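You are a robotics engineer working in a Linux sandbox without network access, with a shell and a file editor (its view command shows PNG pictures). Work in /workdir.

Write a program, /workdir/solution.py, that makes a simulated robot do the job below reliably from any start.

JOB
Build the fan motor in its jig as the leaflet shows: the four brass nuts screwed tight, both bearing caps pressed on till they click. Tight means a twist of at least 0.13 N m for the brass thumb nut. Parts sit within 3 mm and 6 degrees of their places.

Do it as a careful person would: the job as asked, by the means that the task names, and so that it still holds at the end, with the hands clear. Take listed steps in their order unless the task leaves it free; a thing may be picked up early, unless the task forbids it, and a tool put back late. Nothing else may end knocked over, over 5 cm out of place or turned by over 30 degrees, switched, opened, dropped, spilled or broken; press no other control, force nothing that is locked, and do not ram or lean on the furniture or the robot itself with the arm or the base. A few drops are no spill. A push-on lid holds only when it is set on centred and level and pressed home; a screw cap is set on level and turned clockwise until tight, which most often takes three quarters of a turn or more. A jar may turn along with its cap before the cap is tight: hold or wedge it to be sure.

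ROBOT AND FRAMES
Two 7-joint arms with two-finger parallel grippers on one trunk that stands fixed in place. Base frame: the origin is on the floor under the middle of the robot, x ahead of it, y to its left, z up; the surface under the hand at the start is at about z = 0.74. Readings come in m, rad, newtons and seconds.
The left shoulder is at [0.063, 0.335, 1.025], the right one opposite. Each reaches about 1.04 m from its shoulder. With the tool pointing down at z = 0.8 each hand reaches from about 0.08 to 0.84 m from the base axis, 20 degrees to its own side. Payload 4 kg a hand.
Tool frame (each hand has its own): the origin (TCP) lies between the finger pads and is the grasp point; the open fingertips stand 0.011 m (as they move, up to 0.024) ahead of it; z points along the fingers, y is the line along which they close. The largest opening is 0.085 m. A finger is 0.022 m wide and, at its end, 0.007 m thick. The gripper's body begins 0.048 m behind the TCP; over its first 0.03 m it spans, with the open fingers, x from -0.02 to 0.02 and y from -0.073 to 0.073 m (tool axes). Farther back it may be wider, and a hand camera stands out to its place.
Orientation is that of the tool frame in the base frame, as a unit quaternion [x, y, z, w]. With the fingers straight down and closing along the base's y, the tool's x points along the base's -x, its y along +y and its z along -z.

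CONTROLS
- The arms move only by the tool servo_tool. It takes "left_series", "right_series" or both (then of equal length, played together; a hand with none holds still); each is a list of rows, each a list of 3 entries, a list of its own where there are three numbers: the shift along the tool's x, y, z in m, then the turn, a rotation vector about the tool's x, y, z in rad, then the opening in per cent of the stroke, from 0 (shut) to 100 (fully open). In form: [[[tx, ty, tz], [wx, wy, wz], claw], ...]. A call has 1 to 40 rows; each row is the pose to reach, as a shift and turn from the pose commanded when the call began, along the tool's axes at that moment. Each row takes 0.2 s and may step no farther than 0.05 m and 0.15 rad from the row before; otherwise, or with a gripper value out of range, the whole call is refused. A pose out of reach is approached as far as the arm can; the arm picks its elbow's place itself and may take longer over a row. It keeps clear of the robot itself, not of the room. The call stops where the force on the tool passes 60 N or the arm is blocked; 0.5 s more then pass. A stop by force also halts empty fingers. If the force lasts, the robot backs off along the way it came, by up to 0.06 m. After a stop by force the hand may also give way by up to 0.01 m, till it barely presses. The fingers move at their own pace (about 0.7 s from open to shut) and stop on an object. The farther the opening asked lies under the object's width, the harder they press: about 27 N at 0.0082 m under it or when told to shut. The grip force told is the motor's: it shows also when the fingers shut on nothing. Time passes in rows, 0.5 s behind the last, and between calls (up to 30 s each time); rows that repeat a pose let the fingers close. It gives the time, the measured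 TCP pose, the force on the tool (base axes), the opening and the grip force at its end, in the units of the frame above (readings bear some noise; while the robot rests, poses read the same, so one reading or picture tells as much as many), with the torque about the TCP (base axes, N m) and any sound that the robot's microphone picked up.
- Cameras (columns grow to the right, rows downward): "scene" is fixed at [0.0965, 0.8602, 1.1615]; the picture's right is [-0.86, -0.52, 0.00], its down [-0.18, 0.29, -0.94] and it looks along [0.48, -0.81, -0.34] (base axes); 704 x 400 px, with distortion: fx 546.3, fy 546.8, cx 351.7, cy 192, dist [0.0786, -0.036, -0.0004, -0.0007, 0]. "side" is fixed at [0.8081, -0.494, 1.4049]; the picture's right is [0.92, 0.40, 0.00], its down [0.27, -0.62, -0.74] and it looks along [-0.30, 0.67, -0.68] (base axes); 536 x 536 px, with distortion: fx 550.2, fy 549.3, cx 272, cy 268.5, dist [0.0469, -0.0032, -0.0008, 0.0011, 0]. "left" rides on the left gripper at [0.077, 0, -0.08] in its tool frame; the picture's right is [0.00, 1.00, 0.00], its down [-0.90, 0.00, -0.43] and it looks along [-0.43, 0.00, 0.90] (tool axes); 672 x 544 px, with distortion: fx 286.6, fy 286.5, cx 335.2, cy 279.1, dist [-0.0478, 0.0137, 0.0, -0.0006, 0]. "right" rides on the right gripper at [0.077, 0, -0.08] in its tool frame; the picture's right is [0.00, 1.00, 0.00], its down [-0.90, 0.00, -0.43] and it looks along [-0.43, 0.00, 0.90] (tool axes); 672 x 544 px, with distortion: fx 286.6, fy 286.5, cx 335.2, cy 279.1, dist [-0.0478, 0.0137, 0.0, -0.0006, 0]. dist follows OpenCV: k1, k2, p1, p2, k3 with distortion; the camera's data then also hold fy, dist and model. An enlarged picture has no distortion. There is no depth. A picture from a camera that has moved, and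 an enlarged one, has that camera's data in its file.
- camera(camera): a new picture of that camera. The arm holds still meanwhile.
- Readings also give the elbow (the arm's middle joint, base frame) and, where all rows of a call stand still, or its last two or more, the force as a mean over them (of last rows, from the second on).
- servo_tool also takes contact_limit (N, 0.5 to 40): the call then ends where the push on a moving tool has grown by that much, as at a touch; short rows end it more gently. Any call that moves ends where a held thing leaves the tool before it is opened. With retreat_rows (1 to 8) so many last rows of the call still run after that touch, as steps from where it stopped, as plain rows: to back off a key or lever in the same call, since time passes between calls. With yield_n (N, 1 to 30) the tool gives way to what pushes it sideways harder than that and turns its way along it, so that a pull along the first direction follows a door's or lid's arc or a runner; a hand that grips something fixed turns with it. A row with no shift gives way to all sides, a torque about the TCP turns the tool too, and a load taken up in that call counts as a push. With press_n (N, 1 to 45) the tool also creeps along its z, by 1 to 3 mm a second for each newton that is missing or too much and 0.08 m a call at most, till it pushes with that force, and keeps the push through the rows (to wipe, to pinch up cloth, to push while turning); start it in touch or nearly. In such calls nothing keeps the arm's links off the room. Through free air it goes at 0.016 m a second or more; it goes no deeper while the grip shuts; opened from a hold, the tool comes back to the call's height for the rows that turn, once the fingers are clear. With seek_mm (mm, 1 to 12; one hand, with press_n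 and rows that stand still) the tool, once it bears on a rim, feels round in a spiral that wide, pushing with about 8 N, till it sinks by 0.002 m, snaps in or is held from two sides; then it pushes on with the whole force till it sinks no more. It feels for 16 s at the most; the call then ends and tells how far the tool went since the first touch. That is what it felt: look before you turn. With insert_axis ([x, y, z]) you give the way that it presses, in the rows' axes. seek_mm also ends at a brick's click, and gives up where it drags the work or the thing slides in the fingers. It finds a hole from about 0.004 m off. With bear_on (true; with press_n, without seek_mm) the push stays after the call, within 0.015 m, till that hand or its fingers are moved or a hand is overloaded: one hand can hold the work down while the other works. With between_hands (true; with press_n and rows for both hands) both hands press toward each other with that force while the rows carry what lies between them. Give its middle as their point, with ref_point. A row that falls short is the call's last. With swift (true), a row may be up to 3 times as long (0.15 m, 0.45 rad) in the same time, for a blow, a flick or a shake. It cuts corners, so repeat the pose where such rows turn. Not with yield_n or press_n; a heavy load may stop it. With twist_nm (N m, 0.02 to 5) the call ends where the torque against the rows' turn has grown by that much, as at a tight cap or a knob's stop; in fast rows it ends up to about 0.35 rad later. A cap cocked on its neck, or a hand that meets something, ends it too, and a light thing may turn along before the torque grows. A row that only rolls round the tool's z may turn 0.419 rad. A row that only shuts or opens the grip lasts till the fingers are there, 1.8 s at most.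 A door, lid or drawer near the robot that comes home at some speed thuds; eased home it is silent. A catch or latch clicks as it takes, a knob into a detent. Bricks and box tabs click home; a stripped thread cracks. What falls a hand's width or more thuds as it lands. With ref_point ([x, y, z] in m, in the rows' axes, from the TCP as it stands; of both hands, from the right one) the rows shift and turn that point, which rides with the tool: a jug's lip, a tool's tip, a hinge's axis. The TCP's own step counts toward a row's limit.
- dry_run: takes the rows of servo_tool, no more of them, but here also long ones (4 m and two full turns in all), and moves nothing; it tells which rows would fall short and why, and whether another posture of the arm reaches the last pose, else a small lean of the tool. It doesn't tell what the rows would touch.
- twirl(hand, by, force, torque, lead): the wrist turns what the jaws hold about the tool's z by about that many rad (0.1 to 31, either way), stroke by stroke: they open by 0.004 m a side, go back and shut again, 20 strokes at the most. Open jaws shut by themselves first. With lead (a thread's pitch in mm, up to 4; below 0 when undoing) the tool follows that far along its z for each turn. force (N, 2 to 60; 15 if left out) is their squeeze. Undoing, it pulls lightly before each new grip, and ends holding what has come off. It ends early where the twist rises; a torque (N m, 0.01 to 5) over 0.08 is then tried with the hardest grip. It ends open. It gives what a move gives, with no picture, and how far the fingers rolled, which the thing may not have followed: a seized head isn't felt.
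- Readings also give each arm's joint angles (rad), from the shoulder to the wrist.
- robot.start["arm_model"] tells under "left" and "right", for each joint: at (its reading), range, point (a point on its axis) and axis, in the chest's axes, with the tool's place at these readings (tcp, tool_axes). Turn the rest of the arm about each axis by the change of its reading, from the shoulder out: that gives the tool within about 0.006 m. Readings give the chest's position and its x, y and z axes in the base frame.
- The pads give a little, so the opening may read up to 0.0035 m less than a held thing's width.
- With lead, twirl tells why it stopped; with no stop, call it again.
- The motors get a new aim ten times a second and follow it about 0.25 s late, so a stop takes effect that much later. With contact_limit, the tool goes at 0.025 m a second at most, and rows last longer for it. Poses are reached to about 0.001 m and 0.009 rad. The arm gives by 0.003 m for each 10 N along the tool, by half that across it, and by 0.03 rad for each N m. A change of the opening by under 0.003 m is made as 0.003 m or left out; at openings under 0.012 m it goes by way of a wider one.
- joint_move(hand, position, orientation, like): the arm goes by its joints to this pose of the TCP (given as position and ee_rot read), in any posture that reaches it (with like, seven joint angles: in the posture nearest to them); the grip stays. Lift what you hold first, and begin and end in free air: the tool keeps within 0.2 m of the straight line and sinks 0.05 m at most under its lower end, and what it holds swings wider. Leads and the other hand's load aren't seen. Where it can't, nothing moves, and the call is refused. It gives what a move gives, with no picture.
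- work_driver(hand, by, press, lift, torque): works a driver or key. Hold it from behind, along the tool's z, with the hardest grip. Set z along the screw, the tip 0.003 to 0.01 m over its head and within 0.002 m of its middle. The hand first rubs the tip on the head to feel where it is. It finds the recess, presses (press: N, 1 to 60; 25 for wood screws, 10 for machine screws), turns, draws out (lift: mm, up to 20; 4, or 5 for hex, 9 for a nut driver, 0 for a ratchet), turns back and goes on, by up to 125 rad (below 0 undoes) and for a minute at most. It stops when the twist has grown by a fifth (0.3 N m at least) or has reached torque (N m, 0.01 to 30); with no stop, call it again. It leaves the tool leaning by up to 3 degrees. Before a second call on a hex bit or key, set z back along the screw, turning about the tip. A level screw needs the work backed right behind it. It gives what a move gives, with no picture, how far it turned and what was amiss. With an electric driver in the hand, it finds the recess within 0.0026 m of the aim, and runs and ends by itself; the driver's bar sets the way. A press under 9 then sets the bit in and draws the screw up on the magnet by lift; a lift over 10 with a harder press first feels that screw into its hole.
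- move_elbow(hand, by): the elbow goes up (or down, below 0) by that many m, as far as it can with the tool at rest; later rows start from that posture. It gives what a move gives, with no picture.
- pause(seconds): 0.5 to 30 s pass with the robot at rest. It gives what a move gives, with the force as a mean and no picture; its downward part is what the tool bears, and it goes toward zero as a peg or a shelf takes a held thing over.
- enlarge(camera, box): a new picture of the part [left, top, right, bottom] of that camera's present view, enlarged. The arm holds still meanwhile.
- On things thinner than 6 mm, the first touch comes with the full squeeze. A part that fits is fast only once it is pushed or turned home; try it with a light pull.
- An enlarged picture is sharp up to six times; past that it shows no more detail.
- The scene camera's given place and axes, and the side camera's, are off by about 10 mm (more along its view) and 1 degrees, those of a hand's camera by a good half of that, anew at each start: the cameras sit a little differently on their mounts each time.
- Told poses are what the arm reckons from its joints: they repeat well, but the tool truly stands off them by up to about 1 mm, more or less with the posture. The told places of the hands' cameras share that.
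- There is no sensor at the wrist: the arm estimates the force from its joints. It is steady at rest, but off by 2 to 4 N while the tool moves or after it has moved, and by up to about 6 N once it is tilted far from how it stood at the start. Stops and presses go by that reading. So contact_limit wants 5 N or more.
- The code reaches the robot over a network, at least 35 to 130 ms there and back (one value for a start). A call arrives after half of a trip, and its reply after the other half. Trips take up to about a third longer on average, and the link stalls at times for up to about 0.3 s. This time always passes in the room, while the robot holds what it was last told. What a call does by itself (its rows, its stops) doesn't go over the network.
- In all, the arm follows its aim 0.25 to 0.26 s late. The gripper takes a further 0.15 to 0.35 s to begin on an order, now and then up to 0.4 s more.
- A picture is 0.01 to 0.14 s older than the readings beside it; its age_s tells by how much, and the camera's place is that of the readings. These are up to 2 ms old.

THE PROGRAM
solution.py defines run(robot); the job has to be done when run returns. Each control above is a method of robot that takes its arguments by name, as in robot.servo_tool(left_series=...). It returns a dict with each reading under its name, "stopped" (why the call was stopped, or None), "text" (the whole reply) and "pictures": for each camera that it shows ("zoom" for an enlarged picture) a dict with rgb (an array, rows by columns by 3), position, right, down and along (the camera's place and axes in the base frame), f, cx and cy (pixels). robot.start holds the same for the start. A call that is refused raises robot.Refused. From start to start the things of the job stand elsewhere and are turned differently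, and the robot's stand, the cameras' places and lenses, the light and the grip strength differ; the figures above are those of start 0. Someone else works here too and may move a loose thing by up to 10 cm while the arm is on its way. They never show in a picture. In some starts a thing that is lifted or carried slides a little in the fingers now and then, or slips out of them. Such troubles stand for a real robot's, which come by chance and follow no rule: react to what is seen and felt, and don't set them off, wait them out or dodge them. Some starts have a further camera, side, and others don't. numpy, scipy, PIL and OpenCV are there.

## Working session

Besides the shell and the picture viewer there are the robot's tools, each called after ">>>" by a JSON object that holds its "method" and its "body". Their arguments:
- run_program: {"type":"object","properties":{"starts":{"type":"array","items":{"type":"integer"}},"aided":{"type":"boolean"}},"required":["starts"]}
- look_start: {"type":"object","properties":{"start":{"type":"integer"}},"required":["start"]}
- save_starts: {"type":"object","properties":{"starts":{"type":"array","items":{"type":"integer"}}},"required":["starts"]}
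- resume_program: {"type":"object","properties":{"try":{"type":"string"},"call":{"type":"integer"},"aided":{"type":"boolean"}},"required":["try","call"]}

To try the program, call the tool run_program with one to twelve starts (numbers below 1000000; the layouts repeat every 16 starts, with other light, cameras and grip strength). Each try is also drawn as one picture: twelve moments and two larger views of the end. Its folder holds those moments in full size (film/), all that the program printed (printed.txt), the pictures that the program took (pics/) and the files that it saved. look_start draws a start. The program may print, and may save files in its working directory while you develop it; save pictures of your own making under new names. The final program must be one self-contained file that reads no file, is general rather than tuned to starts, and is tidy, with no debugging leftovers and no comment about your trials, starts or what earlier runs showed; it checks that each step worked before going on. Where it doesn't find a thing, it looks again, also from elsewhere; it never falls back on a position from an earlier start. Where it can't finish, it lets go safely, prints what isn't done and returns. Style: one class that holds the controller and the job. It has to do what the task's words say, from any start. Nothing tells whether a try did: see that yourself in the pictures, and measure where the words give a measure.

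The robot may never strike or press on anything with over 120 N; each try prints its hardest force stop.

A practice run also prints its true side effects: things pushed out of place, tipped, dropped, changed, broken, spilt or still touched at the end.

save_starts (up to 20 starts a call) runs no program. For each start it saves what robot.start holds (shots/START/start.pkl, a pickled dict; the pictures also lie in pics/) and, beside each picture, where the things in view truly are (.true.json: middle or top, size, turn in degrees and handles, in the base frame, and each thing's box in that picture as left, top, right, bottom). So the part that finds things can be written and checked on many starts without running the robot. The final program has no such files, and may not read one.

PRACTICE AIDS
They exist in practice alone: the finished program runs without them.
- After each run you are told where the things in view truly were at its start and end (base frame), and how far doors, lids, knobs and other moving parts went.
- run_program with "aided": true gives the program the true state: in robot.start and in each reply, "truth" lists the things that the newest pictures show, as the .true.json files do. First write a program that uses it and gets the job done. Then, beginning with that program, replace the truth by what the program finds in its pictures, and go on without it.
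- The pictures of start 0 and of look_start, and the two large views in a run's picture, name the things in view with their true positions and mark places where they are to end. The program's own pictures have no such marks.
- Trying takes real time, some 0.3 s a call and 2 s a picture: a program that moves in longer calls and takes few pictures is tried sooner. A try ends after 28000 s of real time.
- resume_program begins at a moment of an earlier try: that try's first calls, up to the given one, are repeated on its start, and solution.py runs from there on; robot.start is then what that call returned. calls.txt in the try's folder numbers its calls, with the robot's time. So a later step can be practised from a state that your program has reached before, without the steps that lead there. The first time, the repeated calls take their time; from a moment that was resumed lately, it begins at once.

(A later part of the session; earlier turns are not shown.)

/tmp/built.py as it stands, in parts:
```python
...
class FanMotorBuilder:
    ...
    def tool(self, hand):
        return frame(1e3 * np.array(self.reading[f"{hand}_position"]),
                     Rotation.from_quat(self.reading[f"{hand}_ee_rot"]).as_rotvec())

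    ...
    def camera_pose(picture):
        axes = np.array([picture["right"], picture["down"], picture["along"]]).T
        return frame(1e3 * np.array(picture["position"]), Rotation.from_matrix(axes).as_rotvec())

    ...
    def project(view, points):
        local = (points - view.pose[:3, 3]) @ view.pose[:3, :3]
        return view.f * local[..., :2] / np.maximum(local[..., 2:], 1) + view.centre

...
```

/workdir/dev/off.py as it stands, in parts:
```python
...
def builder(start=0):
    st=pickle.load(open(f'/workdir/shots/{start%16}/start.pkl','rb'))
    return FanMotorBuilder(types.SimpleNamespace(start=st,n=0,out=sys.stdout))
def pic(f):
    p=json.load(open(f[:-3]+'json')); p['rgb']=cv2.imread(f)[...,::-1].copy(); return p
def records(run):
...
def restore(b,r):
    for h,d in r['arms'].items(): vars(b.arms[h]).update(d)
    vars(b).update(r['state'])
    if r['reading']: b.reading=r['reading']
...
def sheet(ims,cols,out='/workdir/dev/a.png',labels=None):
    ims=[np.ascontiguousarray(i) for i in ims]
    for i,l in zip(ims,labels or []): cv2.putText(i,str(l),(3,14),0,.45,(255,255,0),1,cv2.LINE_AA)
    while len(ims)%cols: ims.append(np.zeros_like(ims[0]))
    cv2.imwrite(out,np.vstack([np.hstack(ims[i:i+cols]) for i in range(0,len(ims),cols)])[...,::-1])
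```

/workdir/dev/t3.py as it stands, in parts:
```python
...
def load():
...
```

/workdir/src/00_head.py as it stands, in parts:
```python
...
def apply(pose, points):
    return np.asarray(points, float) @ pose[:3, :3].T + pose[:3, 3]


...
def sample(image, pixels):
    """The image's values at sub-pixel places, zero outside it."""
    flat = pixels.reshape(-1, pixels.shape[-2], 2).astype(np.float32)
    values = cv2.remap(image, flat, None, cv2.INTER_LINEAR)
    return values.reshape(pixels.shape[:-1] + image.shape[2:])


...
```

```bash
cd /workdir && cat src/40_find.py dev/hooks.py dev/off.py dev/t6.py dev/build.sh dev/p1.py; cat dev/t3.py | head -30; nproc
```

```text
    # ------------------------------------------------------------------ finding the parts

    @staticmethod
    def is_mat(rgb):
        red, green, blue = np.moveaxis(rgb, -1, 0)
        return (green > 1.04 * red + 1) & (green > 0.98 * blue) & (blue > 0.7 * red)

    def colour(self, view, kind, pose):
        """Hue, saturation and brightness of a part's top, with the light's cast taken out."""
        z, radii = LOOKS[kind][:2]
        radius = {"studded bell": 35, "front bell": 33, "rotor": 13}.get(kind, np.mean(radii))
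        pixels = self.project(view, apply(pose, arc(radius, z)[:, :3]))
        rgb = np.median(sample(view.rgb, pixels), axis=0) / self.arms[view.hand].mat * MAT_TINT
        hue, saturation, value = cv2.cvtColor(np.float32([[rgb]]), cv2.COLOR_RGB2HSV)[0, 0]
        return wrap(hue, 360), saturation, value

    def colour_fits(self, view, kind, pose):
        return all(low <= value <= high
                   for value, (low, high) in zip(self.colour(view, kind, pose), LOOKS[kind][2:]))

    def detect(self, view, kinds):
        """Every place in the view where a part of these kinds seems to stand on the bench."""
        cell, level = 0.6, self.bench + 10
        rgb, places = self.plan_view(view, level, cell)
        field, sightings = self.edge_field(self.slopes(rgb)), []
        for kind in kinds:
            z, radii = LOOKS[kind][:2]
            growth = (view.pose[2, 3] - level) / (view.pose[2, 3] - self.bench - z)
            score = self.correlate(field, np.vstack([arc(growth * r, 0) for r in radii]), cell)
            for peak in self.peaks(score, 21, 4 if kind in LARGE else 10):
                top = self.on_plane(view, self.project(view, places[peak]), self.bench + z)
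                pose = upright(top - z * UP)
                if score[peak] < 0.2 or not self.colour_fits(view, kind, pose):
                    continue
                if kind in SQUARE:
                    turns = [pose @ frame(turn=a * UP) for a in np.arange(0, QUARTER, 0.06)]
                    pose = self.search(view, kind, turns, 3)
                pose, support = self.refine([view], kind, pose, (2, 0.5, 0, 0.05))
                rim = self.project(view, apply(pose, arc(radii[-1], z)[:, :3]))
                shown = (sample(np.ones(view.rgb.shape[:2], np.float32), rim) == 1).mean()
                if support > 0.5 and shown > 0.7:
                    sightings.append(Record(kind=kind, pose=pose, view=view,
                                            merit=support * score[peak], su=support, sc=score[peak]))
        return sightings


    # DEV hooks
    def note(self, *a):
        print("%.0f#%d" % (self.reading["clock"], self.robot.n), *[np.round(x, 2).tolist() if isinstance(x, (np.ndarray, float, np.floating)) else x for x in a], file=self.robot.out, flush=True)


import pickle, sys, traceback
class Spy:
    def __init__(s, robot):
        s.r = robot; s.start = robot.start; s.Refused = robot.Refused; s.n = 0; s.b = None
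        s.out = open("log.txt", "w"); s.pk = open("log.pkl", "wb")
    def __getattr__(s, name):
        def f(**k):
            r = getattr(s.r, name)(**k); s.n += 1
            rec = dict(n=s.n, name=name, args=k, stack=[x.name for x in traceback.extract_stack()[-9:-1]],
                       reply={a: b for a, b in r.items() if a != "pictures"},
                       pics={c: {a: b for a, b in p.items() if a != "rgb"} for c, p in r["pictures"].items()})
            if s.b is not None:
                rec["state"] = {a: b for a, b in vars(s.b).items() if a not in ("robot", "arms", "reading", "views", "scenery")}
                rec["arms"] = {h: {a: b for a, b in vars(m).items() if a != "lens"} for h, m in s.b.arms.items()}
            pickle.dump(rec, s.pk); s.pk.flush()
            odd = {a: b for a, b in r.items() if not a.startswith(("left_", "right_", "chest")) and a not in ("text", "clock", "pictures", "truth", "taken") and b is not None and "joints allow" not in a}
            if odd and name != "enlarge": print("   >#%d" % s.n, name, odd, file=s.out, flush=True)
            return r
        return f
# offline helpers: load builder code + a run's log
import sys,glob,json,pickle,numpy as np,cv2,types
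np.set_printoptions(precision=2,suppress=True,linewidth=200)
src=''.join(open(f).read() for f in sorted(glob.glob('/workdir/src/[0-8]*.py')))+open('/workdir/dev/hooks.py').read()
open('/tmp/built.py','w').write(src); exec(compile(src,'/tmp/built.py','exec'),globals())
def builder(start=0):
    st=pickle.load(open(f'/workdir/shots/{start%16}/start.pkl','rb'))
    return FanMotorBuilder(types.SimpleNamespace(start=st,n=0,out=sys.stdout))
def pic(f):
    p=json.load(open(f[:-3]+'json')); p['rgb']=cv2.imread(f)[...,::-1].copy(); return p
def records(run):
    out=[]; f=open(run+'/log.pkl','rb')
    while True:
        try: out.append(pickle.load(f))
        except Exception: break
    fs=iter(sorted(glob.glob(run+'/pics/*zoom.png'),key=lambda s:int(s.split('/')[-1].split('_')[0]))); last=None
    for r in out:
        if 'clock' in r['reply']: last=r['reply']
        r['reading']=last
        if r['name']=='enlarge': r['file']=next(fs,None)
    return out
def restore(b,r):
    for h,d in r['arms'].items(): vars(b.arms[h]).update(d)
    vars(b).update(r['state'])
    if r['reading']: b.reading=r['reading']
def view_of(b,r,keep=False):
    if not keep: restore(b,r)
    elif r['reading']: b.reading=r['reading']
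    return b.make_view(r['args']['camera'],pic(r['file']))
def draw(b,v,items,k=2,crop=None,screens=()):
    im=cv2.resize(v.rgb,None,fx=k,fy=k,interpolation=cv2.INTER_CUBIC).clip(0,255).astype('u1'); allp=[]
    for kind,pose in items:
        e=b.visible_edges(v,kind,pose,[s for s in screens if s[1] is not pose])
        if len(e)==0: continue
        px,n=b.edge_pixels(v,pose,e); o,w=b.match(v,px,n,1.5); allp.append(px)
        for p,ok in zip(px,(w>0)&(abs(o)<1.2)): cv2.circle(im,tuple(int(x) for x in np.rint(((p+.5)*k-.5)*16)),14,(0,255,0) if ok else (255,0,255),-1,cv2.LINE_AA,4)
    if crop and allp:
        a=np.vstack(allp)*k; c=(a.min(0)+a.max(0))/2; h=np.ptp(a,axis=0).max()/2+10*k
        im=cv2.resize(cv2.getRectSubPix(im,(int(2*h),int(2*h)),tuple(map(float,c))),(crop,crop),interpolation=cv2.INTER_AREA)
    return im
def sheet(ims,cols,out='/workdir/dev/a.png',labels=None):
    ims=[np.ascontiguousarray(i) for i in ims]
    for i,l in zip(ims,labels or []): cv2.putText(i,str(l),(3,14),0,.45,(255,255,0),1,cv2.LINE_AA)
    while len(ims)%cols: ims.append(np.zeros_like(ims[0]))
    cv2.imwrite(out,np.vstack([np.hstack(ims[i:i+cols]) for i in range(0,len(ims),cols)])[...,::-1])
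from t3 import *
import time
def truth(s):
    th={}
    for f in glob.glob(f'shots/{s%16}/pics/*.true.json'):
        for t in json.load(open(f))['things']: th[(t['name'],tuple(t['centre']))]=(names[t['name']],1e3*np.array(t['centre'][:2]))
    return list(th.values())
if __name__=='__main__':
 rows={}
 for run in sys.argv[1:]:
  s=int(run.split('start')[1]); b=builder(s); R=records(run); restore(b,R[-1]); T=truth(s)
  vs=[view_of(b,r,True) for r in R if r['name']=='enlarge' and 'scan' in r['stack']][:8]
  for h in HANDS:
    px=np.vstack([v.rgb[::4,::4].reshape(-1,3) for v in vs if v.hand==h]); b.arms[h].mat=np.median(px[b.is_mat(px)],axis=0)
  t=time.time(); S=[x for v in vs for x in b.detect(v,list(LOOKS))]; print(s,'time',time.time()-t,[b.arms[h].mat for h in HANDS])
  for x in S:
    k,c=min(T,key=lambda t:norm(t[1]-x.pose[:2,3])); d=norm(c-x.pose[:2,3])
    if k==x.kind and d<5: rows.setdefault(k,[]).append([x.su,x.sc,d,*b.colour(x.view,x.kind,x.pose)])
    else: print('  false',x.kind,x.pose[:2,3].round(),'near',k,round(d),np.array([x.su,x.sc,*b.colour(x.view,x.kind,x.pose)]))
  for k,c in T:
    if not any(x.kind==k and norm(c-x.pose[:2,3])<5 for x in S): print('  MISSED',k,c)
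 for k,r in rows.items(): print(k,len(r),np.min(r,0),np.max(r,0))
#!/bin/bash
# build.sh probe.py : dev build with hooks ; build.sh final : clean build
cd /workdir
if [ "$1" = final ]; then cat src/*.py | grep -v '# DEV$' > solution.py; else cat src/[0-8]*.py dev/hooks.py $1 > solution.py; fi
python3 -m py_compile solution.py && wc -l solution.py
def run(robot):
    robot=Spy(robot); b=robot.b=FanMotorBuilder(robot)
    b.find_jig(); b.note('jig',b.jig[:3,3]); b.scan(); b.calibrate_hands()
    T={}
    for t in sorted(robot.start['truth'],key=lambda t:-t['centre'][0]): T[t['name']]=1e3*np.array(t['centre'])
    small=T['motor rotor'][0]>550
    last=None
    if T['motor rotor'][0]>450:
      for nm,P in sorted(T.items(),key=lambda t:t[1][1]):
        big=any(w in nm for w in('bell','stator','rotor'))
        if big==small: continue
        h='left' if P[1]>150 else 'right'; o=b.bearing_from_shoulder(h,P)
        if h=='left' and last=='right': b.move_both({'right':b.rest_pose('right')})
        last=h
        for k,(tw,ln,sl) in enumerate(((0,.5,0.05),(1.0,0,.7),(-1.0,0,.7))):
            g=b.vantage(h,P,o+tw,ln-(.2 if big and k else 0),120 if big else 85,sl*(.85 if big else 1))
            if k==0: b.move(h,*b.sweep(h,shifted(g,70*UP)),g,hold=1)
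            else: b.move(h,*b.sweep(h,g),hold=1)
            b.tag=nm; b.shoot(h,P,65 if big else 20)
        b.move(h,shifted(g,70*UP))
    else:
        h='left'; P=np.array([430,330,740.]); b.tag='grip'
        p=robot.start['pictures']['scene']; q=(P+[0,0,150])/1e3-p['position']; hd=np.arctan2(q[1],q[0])+np.pi/2
        for k,w in ((0,85),(1,85),(1,45),(1,16)):
            b.arms[h].opening=w
            b.move(h,*b.sweep(h,tool_frame(P+[0,0,215],hd+k*np.pi/2)),hold=5)
            robot.enlarge(camera='scene',box=[100,0,600,284])
        g=tool_frame(P+[0,0,60],0); b.move(h,*b.sweep(h,shifted(g,130*UP)),g)
        def err(tag,g):
            d=b.tool(h)@inv(g); b.note(tag,b.tool(h)[:3,3]-g[:3,3],1e3*Rotation.from_matrix(d[:3,:3]).as_rotvec(),b.reading[h+'_ft_force'])
        err('arrive',g); b.command('pause',seconds=.5); err('p',g); b.command('pause',seconds=2); err('p',g)
        for k in range(3): b.move(h,g); err('fix',g)
        for d in ([10,0,-20],[0,0.3,0],[0.3,0,0],[0,-1,0],[-10,5,-10]):
            g=shifted(g,d); b.move(h,g); err(str(d),g); b.move(h,g); err('  fix',g)
        for w in (16,45,76):
            b.set_grip(h,w); err('w %.1f'%b.width(h),g)
            t=tool_frame(np.r_[g[:2,3],b.arms[h].jig[2,3]+b.fingertip(w)],0)
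            b.move(h,shifted(t,2*UP)); err('above',t)
            b.move(h,shifted(t,-6*UP),step=1,contact_limit=5); err('touch',t)
            b.command('pause',seconds=.5); err('p',t)
            for k in range(4):
                b.command('servo_tool',left_series=[[[0,0,.001 if k<2 else -.002],[0,0,0],w/.85]]); err('push',t)
            b.move(h,g)
    print(open('log.txt').read())
from off import *
names={'sleeve bearing':'bearing','felt oil ring':'felt ring','nylon spacer':'spacer','thrust ring':'thrust ring','oil slinger':'slinger','blue bearing cap':'blue cap','black bearing cap':'black cap','brass thumb nut':'nut','front end bell':'front bell','studded end bell':'studded bell','wound stator':'stator','motor rotor':'rotor'}
def load():
  out={}
  for s in (10,0):
    b=builder(s); R=records(f'runs/007_start{s}')
    T={}
    for t in sorted(json.load(open(f'shots/{s}/pics/000_side.true.json'))['things'],key=lambda t:-t['centre'][0]): T[t['name']]=t
    for nm,kind in names.items():
        vs=[view_of(b,r) for r in R if r['name']=='enlarge' and r['state'].get('tag')==nm]
        if not vs: continue
        t=T[nm]; pose=upright(np.r_[1e3*np.array(t['centre'][:2]),740],np.radians(t['yaw']))
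        pose=b.search(vs[0],kind,[pose],4); ray=unit(pose[:3,3]-vs[0].pose[:3,3])
        pose,su=max((b.refine(vs,kind,shifted(pose,ray*d),(2,2,0,.05)) for d in np.arange(-1.5,1.6,.5)),key=lambda f:f[1])
        out[kind]=(b,vs,pose,su)
  return out
if __name__=='__main__':
  ims=[];big=[]
  for kind,(b,vs,pose,su) in load().items():
    print(kind,pose[:3,3],round(su,2),[ (b.refine([v],kind,pose,(2,2,0,.05))[0][:3,3]-pose[:3,3]) for v in vs])
    if kind in SQUARE+('rotor',): big+=[draw(b,vs[1],[(kind,pose)],2,480)]
    else: ims+=[draw(b,vs[1],[(kind,pose)],4,480)]
  sheet(ims+big,4)
2
```

View /workdir/start0/pics/000_side.png

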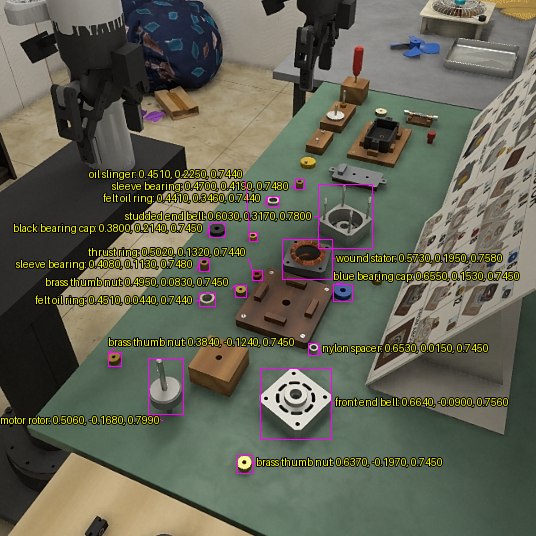

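```bash
cd /workdir && cat dev/lay.py; cat dev/mont.py; ls runs/007_start0 runs/007_start0/pics | head -80; python3 - <<'E'
import pickle
st=pickle.load(open('shots/0/start.pkl','rb'))
print(st.keys()); print(st['arm_model'])
E
```

```text
import json,glob,pickle,numpy as np,cv2
def ortho(p,z,x0,x1,y0,y1,res):
    xs=np.arange(x1,x0,-res); ys=np.arange(y1,y0,-res)
    X,Y=np.meshgrid(xs,ys,indexing='ij')
    P=np.stack([X,Y,np.full_like(X,z)],-1)-p['position']
    a=P@p['right'];b=P@p['down'];c=P@p['along']
    u=a/c;v=b/c; r2=u*u+v*v; k=p['dist']; s=1+k[0]*r2+k[1]*r2*r2
    return cv2.remap(p['rgb'],(u*s*p['f']+p['cx']).astype('f'),(v*s*p['f']+p['cy']).astype('f'),cv2.INTER_LINEAR),X,Y
tiles=[]
for s in range(16):
    st=pickle.load(open(f'shots/{s}/start.pkl','rb'))
    th={}
    for f in glob.glob(f'shots/{s}/pics/*.true.json'):
        for t in json.load(open(f))['things']: th[(t['name'],tuple(t['centre']))]=t
    a,X,Y=ortho(st['pictures']['left'],0.745,0.3,0.95,-0.55,0.6,0.0023)
    b,X,Y=ortho(st['pictures']['right'],0.745,0.3,0.95,-0.55,0.6,0.0023)
    mid=(st['left_position'][1]+st['right_position'][1])/2
    da=cv2.blur(a.max(2),(9,9))<70; db=cv2.blur(b.max(2),(9,9))<70
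    use=((Y>mid)&~(da&~db))|(db&~da)
    o=np.where(use[...,None],a,b).copy()
    for sh in(0.335,-0.335): cv2.circle(o,(int((0.6-sh)/.0023),int((0.95-0.063)/.0023)),int(0.725/.0023),(255,0,0),1)
    for t in th.values(): cv2.circle(o,(int((0.6-t['centre'][1])/.0023),int((0.95-t['centre'][0])/.0023)),int(t['size'][0]/2/.0023),(255,0,255),1)
    cv2.putText(o,str(s),(5,25),0,1,(255,255,0),2)
    tiles.append(o)
cv2.imwrite('dev/a.png',np.vstack([np.hstack(tiles[4*i:4*i+4]) for i in range(4)])[...,::-1])
m=st['arm_model']['left']; P=np.array(m['point']); print(np.linalg.norm(P[3]-P[1]),np.linalg.norm(P[5]-P[3]),np.linalg.norm(np.array(m['tcp'])-P[5]))
import sys,glob
from PIL import Image,ImageDraw
def mont(fs,out='dev/a.png',cols=4,W=450):
    H=W*544//672
    o=Image.new('RGB',(W*min(cols,len(fs)),H*((len(fs)+cols-1)//cols)))
    for k,f in enumerate(fs):
        im=Image.open(f).convert('RGB'); im.thumbnail((W,H),Image.LANCZOS); ImageDraw.Draw(im).text((3,3),f.split('/')[-1],fill=(255,255,0)); o.paste(im,(W*(k%cols),H*(k//cols)))
    o.save(out)
if __name__=='__main__':
    mont(sys.argv[3:],cols=int(sys.argv[1]),W=int(sys.argv[2]))
runs/007_start0:
calls.txt
film
film.png
log.pkl
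log.txt
pics
printed.txt
solution.py

runs/007_start0/pics:
000_left.json
000_left.png
000_right.json
000_right.png
000_scene.json
000_scene.png
000_side.json
000_side.png
003_zoom.json
003_zoom.png
004_zoom.json
004_zoom.png
008_zoom.json
008_zoom.png
009_zoom.json
009_zoom.png
010_zoom.json
010_zoom.png
011_zoom.json
011_zoom.png
013_zoom.json
013_zoom.png
014_zoom.json
014_zoom.png
015_zoom.json
015_zoom.png
016_zoom.json
016_zoom.png
020_zoom.json
020_zoom.png
023_zoom.json
023_zoom.png
025_zoom.json
025_zoom.png
028_zoom.json
028_zoom.png
030_zoom.json
030_zoom.png
033_zoom.json
033_zoom.png
037_zoom.json
037_zoom.png
040_zoom.json
040_zoom.png
042_zoom.json
042_zoom.png
045_zoom.json
045_zoom.png
047_zoom.json
047_zoom.png
050_zoom.json
050_zoom.png
053_zoom.json
053_zoom.png
055_zoom.json
055_zoom.png
058_zoom.json
058_zoom.png
061_zoom.json
061_zoom.png
064_zoom.json
064_zoom.png
066_zoom.json
066_zoom.png
071_zoom.json
071_zoom.png
074_zoom.json
074_zoom.png
076_zoom.json
dict_keys(['stopped', 'text', 'clock', 'left_position', 'left_ee_rot', 'left_ft_force', 'left_torque', 'left_grip_width', 'left_grasp_force', 'left_joint angles', 'left_elbow', 'right_position', 'right_ee_rot', 'right_ft_force', 'right_torque', 'right_grip_width', 'right_grasp_force', 'right_joint angles', 'right_elbow', 'chest position', 'chest axes', 'pictures', 'arm_model'])
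{'left': {'at': [0.51033, 0.45239, 0.90862, 1.52646, -0.36006, 1.33797, -2.7091], 'range': [[-3.05433, 3.05433], [-2.19911, 2.19911], [-3.05433, 3.05433], [0.03491, 2.53073], [-3.05433, 3.05433], [-2.04204, 2.04204], [-3.05433, 3.05433]], 'point': [[0.06, 0.33, -0.1284], [0.0626, 0.3347, 0.0], [0.146, 0.2953, 0.1892], [0.2282, 0.2448, 0.3763], [0.4145, 0.3242, 0.3264], [0.5082, 0.3673, 0.3022], [0.5084, 0.3676, 0.1347]], 'axis': [[0.0, 0.0, -1.0], [0.4884, 0.8726, 0.0], [0.3814, -0.2135, 0.8994], [-0.3186, 0.883, 0.3447], [0.8838, 0.4081, -0.2286], [-0.4189, 0.908, 0.0017], [0.0012, 0.0025, -1.0]], 'slides': [False, False, False, False, False, False, False], 'tcp': [0.5086, 0.3679, -0.0073], 'tool_axes': [[-1.0, 0.0002, -0.0012], [0.0002, 1.0, 0.0025], [0.0012, 0.0025, -1.0]]}, 'right': {'at': [0.75817, 0.33126, -0.03386, 1.4118, 0.01169, 1.39801, 2.35026], 'range': [[-3.05433, 3.05433], [-2.19911, 2.19911], [-3.05433, 3.05433], [0.03491, 2.53073], [-3.05433, 3.05433], [-2.04204, 2.04204], [-3.05433, 3.05433]], 'point': [[0.06, -0.33, -0.1284], [0.0637, -0.3339, 0.0], [0.1178, -0.2915, 0.1989], [0.1629, -0.24, 0.398], [0.3026, -0.0893, 0.3624], [0.3758, -0.0149, 0.3442], [0.3758, -0.0148, 0.1768]], 'axis': [[0.0, 0.0, 1.0], [-0.6875, 0.7261, 0.0], [-0.2361, -0.2236, -0.9457], [-0.7104, 0.7037, 0.011], [-0.692, -0.7013, 0.1712], [-0.7119, 0.7023, -0.0005], [-0.0008, -0.0002, 1.0]], 'slides': [False, False, False, False, False, False, False], 'tcp': [0.3759, -0.0147, 0.0347], 'tool_axes': [[-1.0, -0.0008, -0.0008], [-0.0008, 1.0, 0.0002], [0.0008, 0.0002, -1.0]]}}
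```

```bash
cd /workdir && python3 dev/lay.py && cat dev/layouts.py && python3 - <<'E'
import json,glob
for f in glob.glob('shots/0/pics/*side.true.json'):
    d=json.load(open(f)); print(d.keys()); print(d['things'][:3])
E
```

```text
0.4207549049030801 0.314484037750726 0.30950029079146274
import json,glob,pickle
for s in range(16):
    th={}
    for f in glob.glob(f'shots/{s}/pics/*.true.json'):
        for t in json.load(open(f))['things']:
            th[(t['name'],tuple(t['centre']))]=t
    st=pickle.load(open(f'shots/{s}/start.pkl','rb'))
    print('---',s,len(th),list(st['pictures']),st['left_position'],st['right_position'],st['chest position'], st['pictures']['scene']['position'], st['pictures']['left']['f'],st['pictures']['left']['rgb'].shape)
    for k in sorted(th): 
        t=th[k]; print('   ',t['name'],t['centre'],t['size'],t['yaw'],t['tilt'],t['foot_top_z'], {a:b for a,b in t.items() if a not in('name','centre','size','yaw','tilt','foot_top_z','box')})
dict_keys(['time_s', 'things'])
[{'name': 'studded end bell', 'centre': [0.603, 0.317, 0.78], 'size': [0.076, 0.076, 0.08], 'yaw': 72.0, 'tilt': 0, 'foot_top_z': [0.74, 0.82], 'box': [318, 184, 372, 248]}, {'name': 'front end bell', 'centre': [0.664, -0.09, 0.756], 'size': [0.076, 0.076, 0.033], 'yaw': 160.0, 'tilt': 0, 'foot_top_z': [0.74, 0.773], 'box': [260, 368, 331, 439]}, {'name': 'sleeve bearing', 'centre': [0.47, 0.419, 0.748], 'size': [0.016, 0.016, 0.017], 'yaw': 164.0, 'tilt': 0, 'foot_top_z': [0.74, 0.757], 'box': [295, 179, 304, 189]}]
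```

View /workdir/dev/a.png

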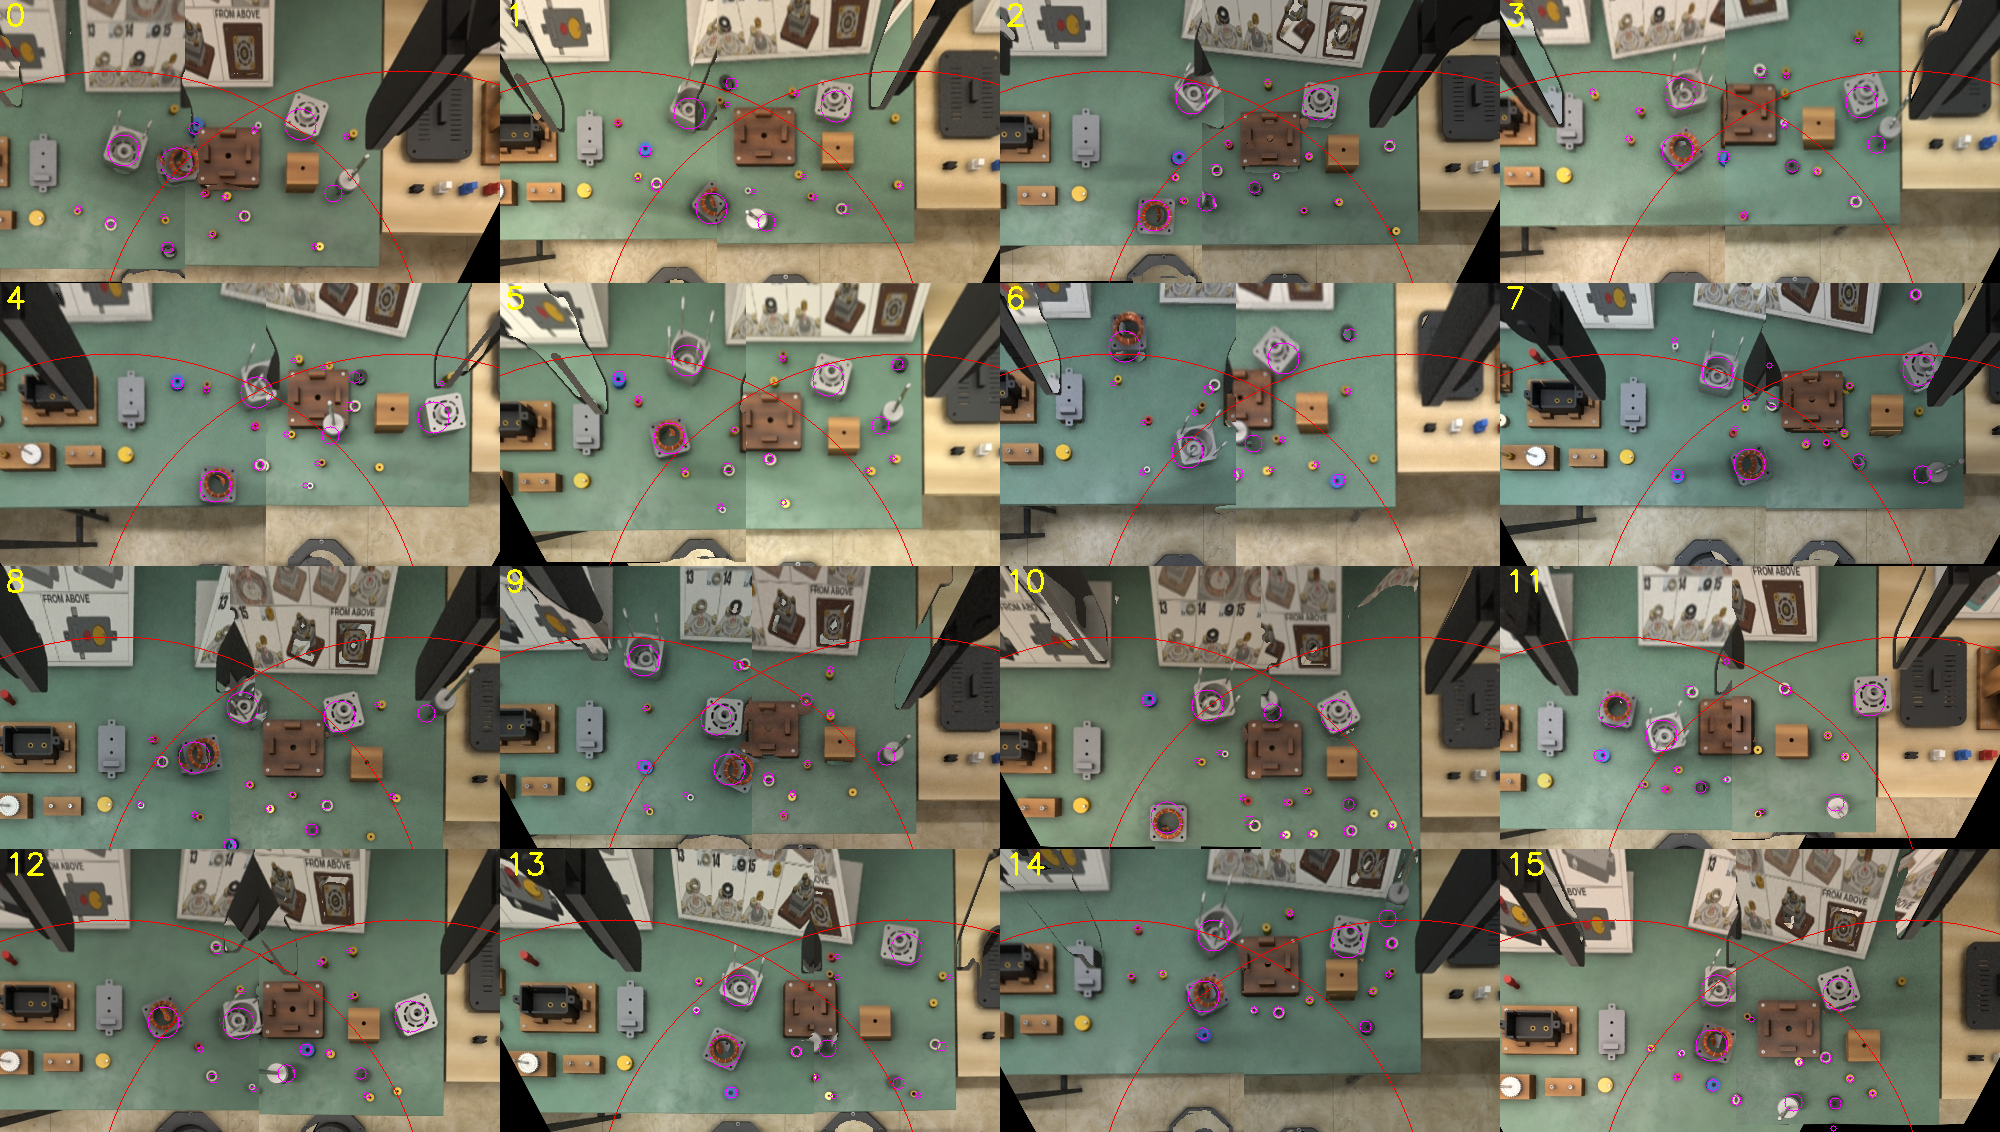

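```bash
cd /workdir && cat > dev/t7.py <<'E'
from off import *
b=builder(1); R=records('runs/007_start1')
rs=[r for r in R if r['name']=='enlarge' and r['args']['camera']=='scene']
ims=[]
for r,ax in zip((rs[0],rs[3],rs[2]),(0,1,1)):
    restore(b,r); p=pic(r['file']); v=Record(pose=b.camera_pose(p),f=p['f'],centre=np.array([p['cx'],p['cy']]))
    T=b.tool('left'); u,z=np.meshgrid(np.arange(-75,75,.25),np.arange(-90,50,.25))
    P=np.zeros(u.shape+(3,)); P[...,ax]=u; P[...,2]=z
    im=sample(p['rgb'].astype('f'),b.project(v,apply(T,P))); im=(255*(im/255)**.55).astype('u1')
    im[::40]=(255,0,0); im[:,20::40]=(255,0,0); ims.append(im)
sheet(ims,3)
E
python3 dev/t7.py
```

```text
(no output)
```

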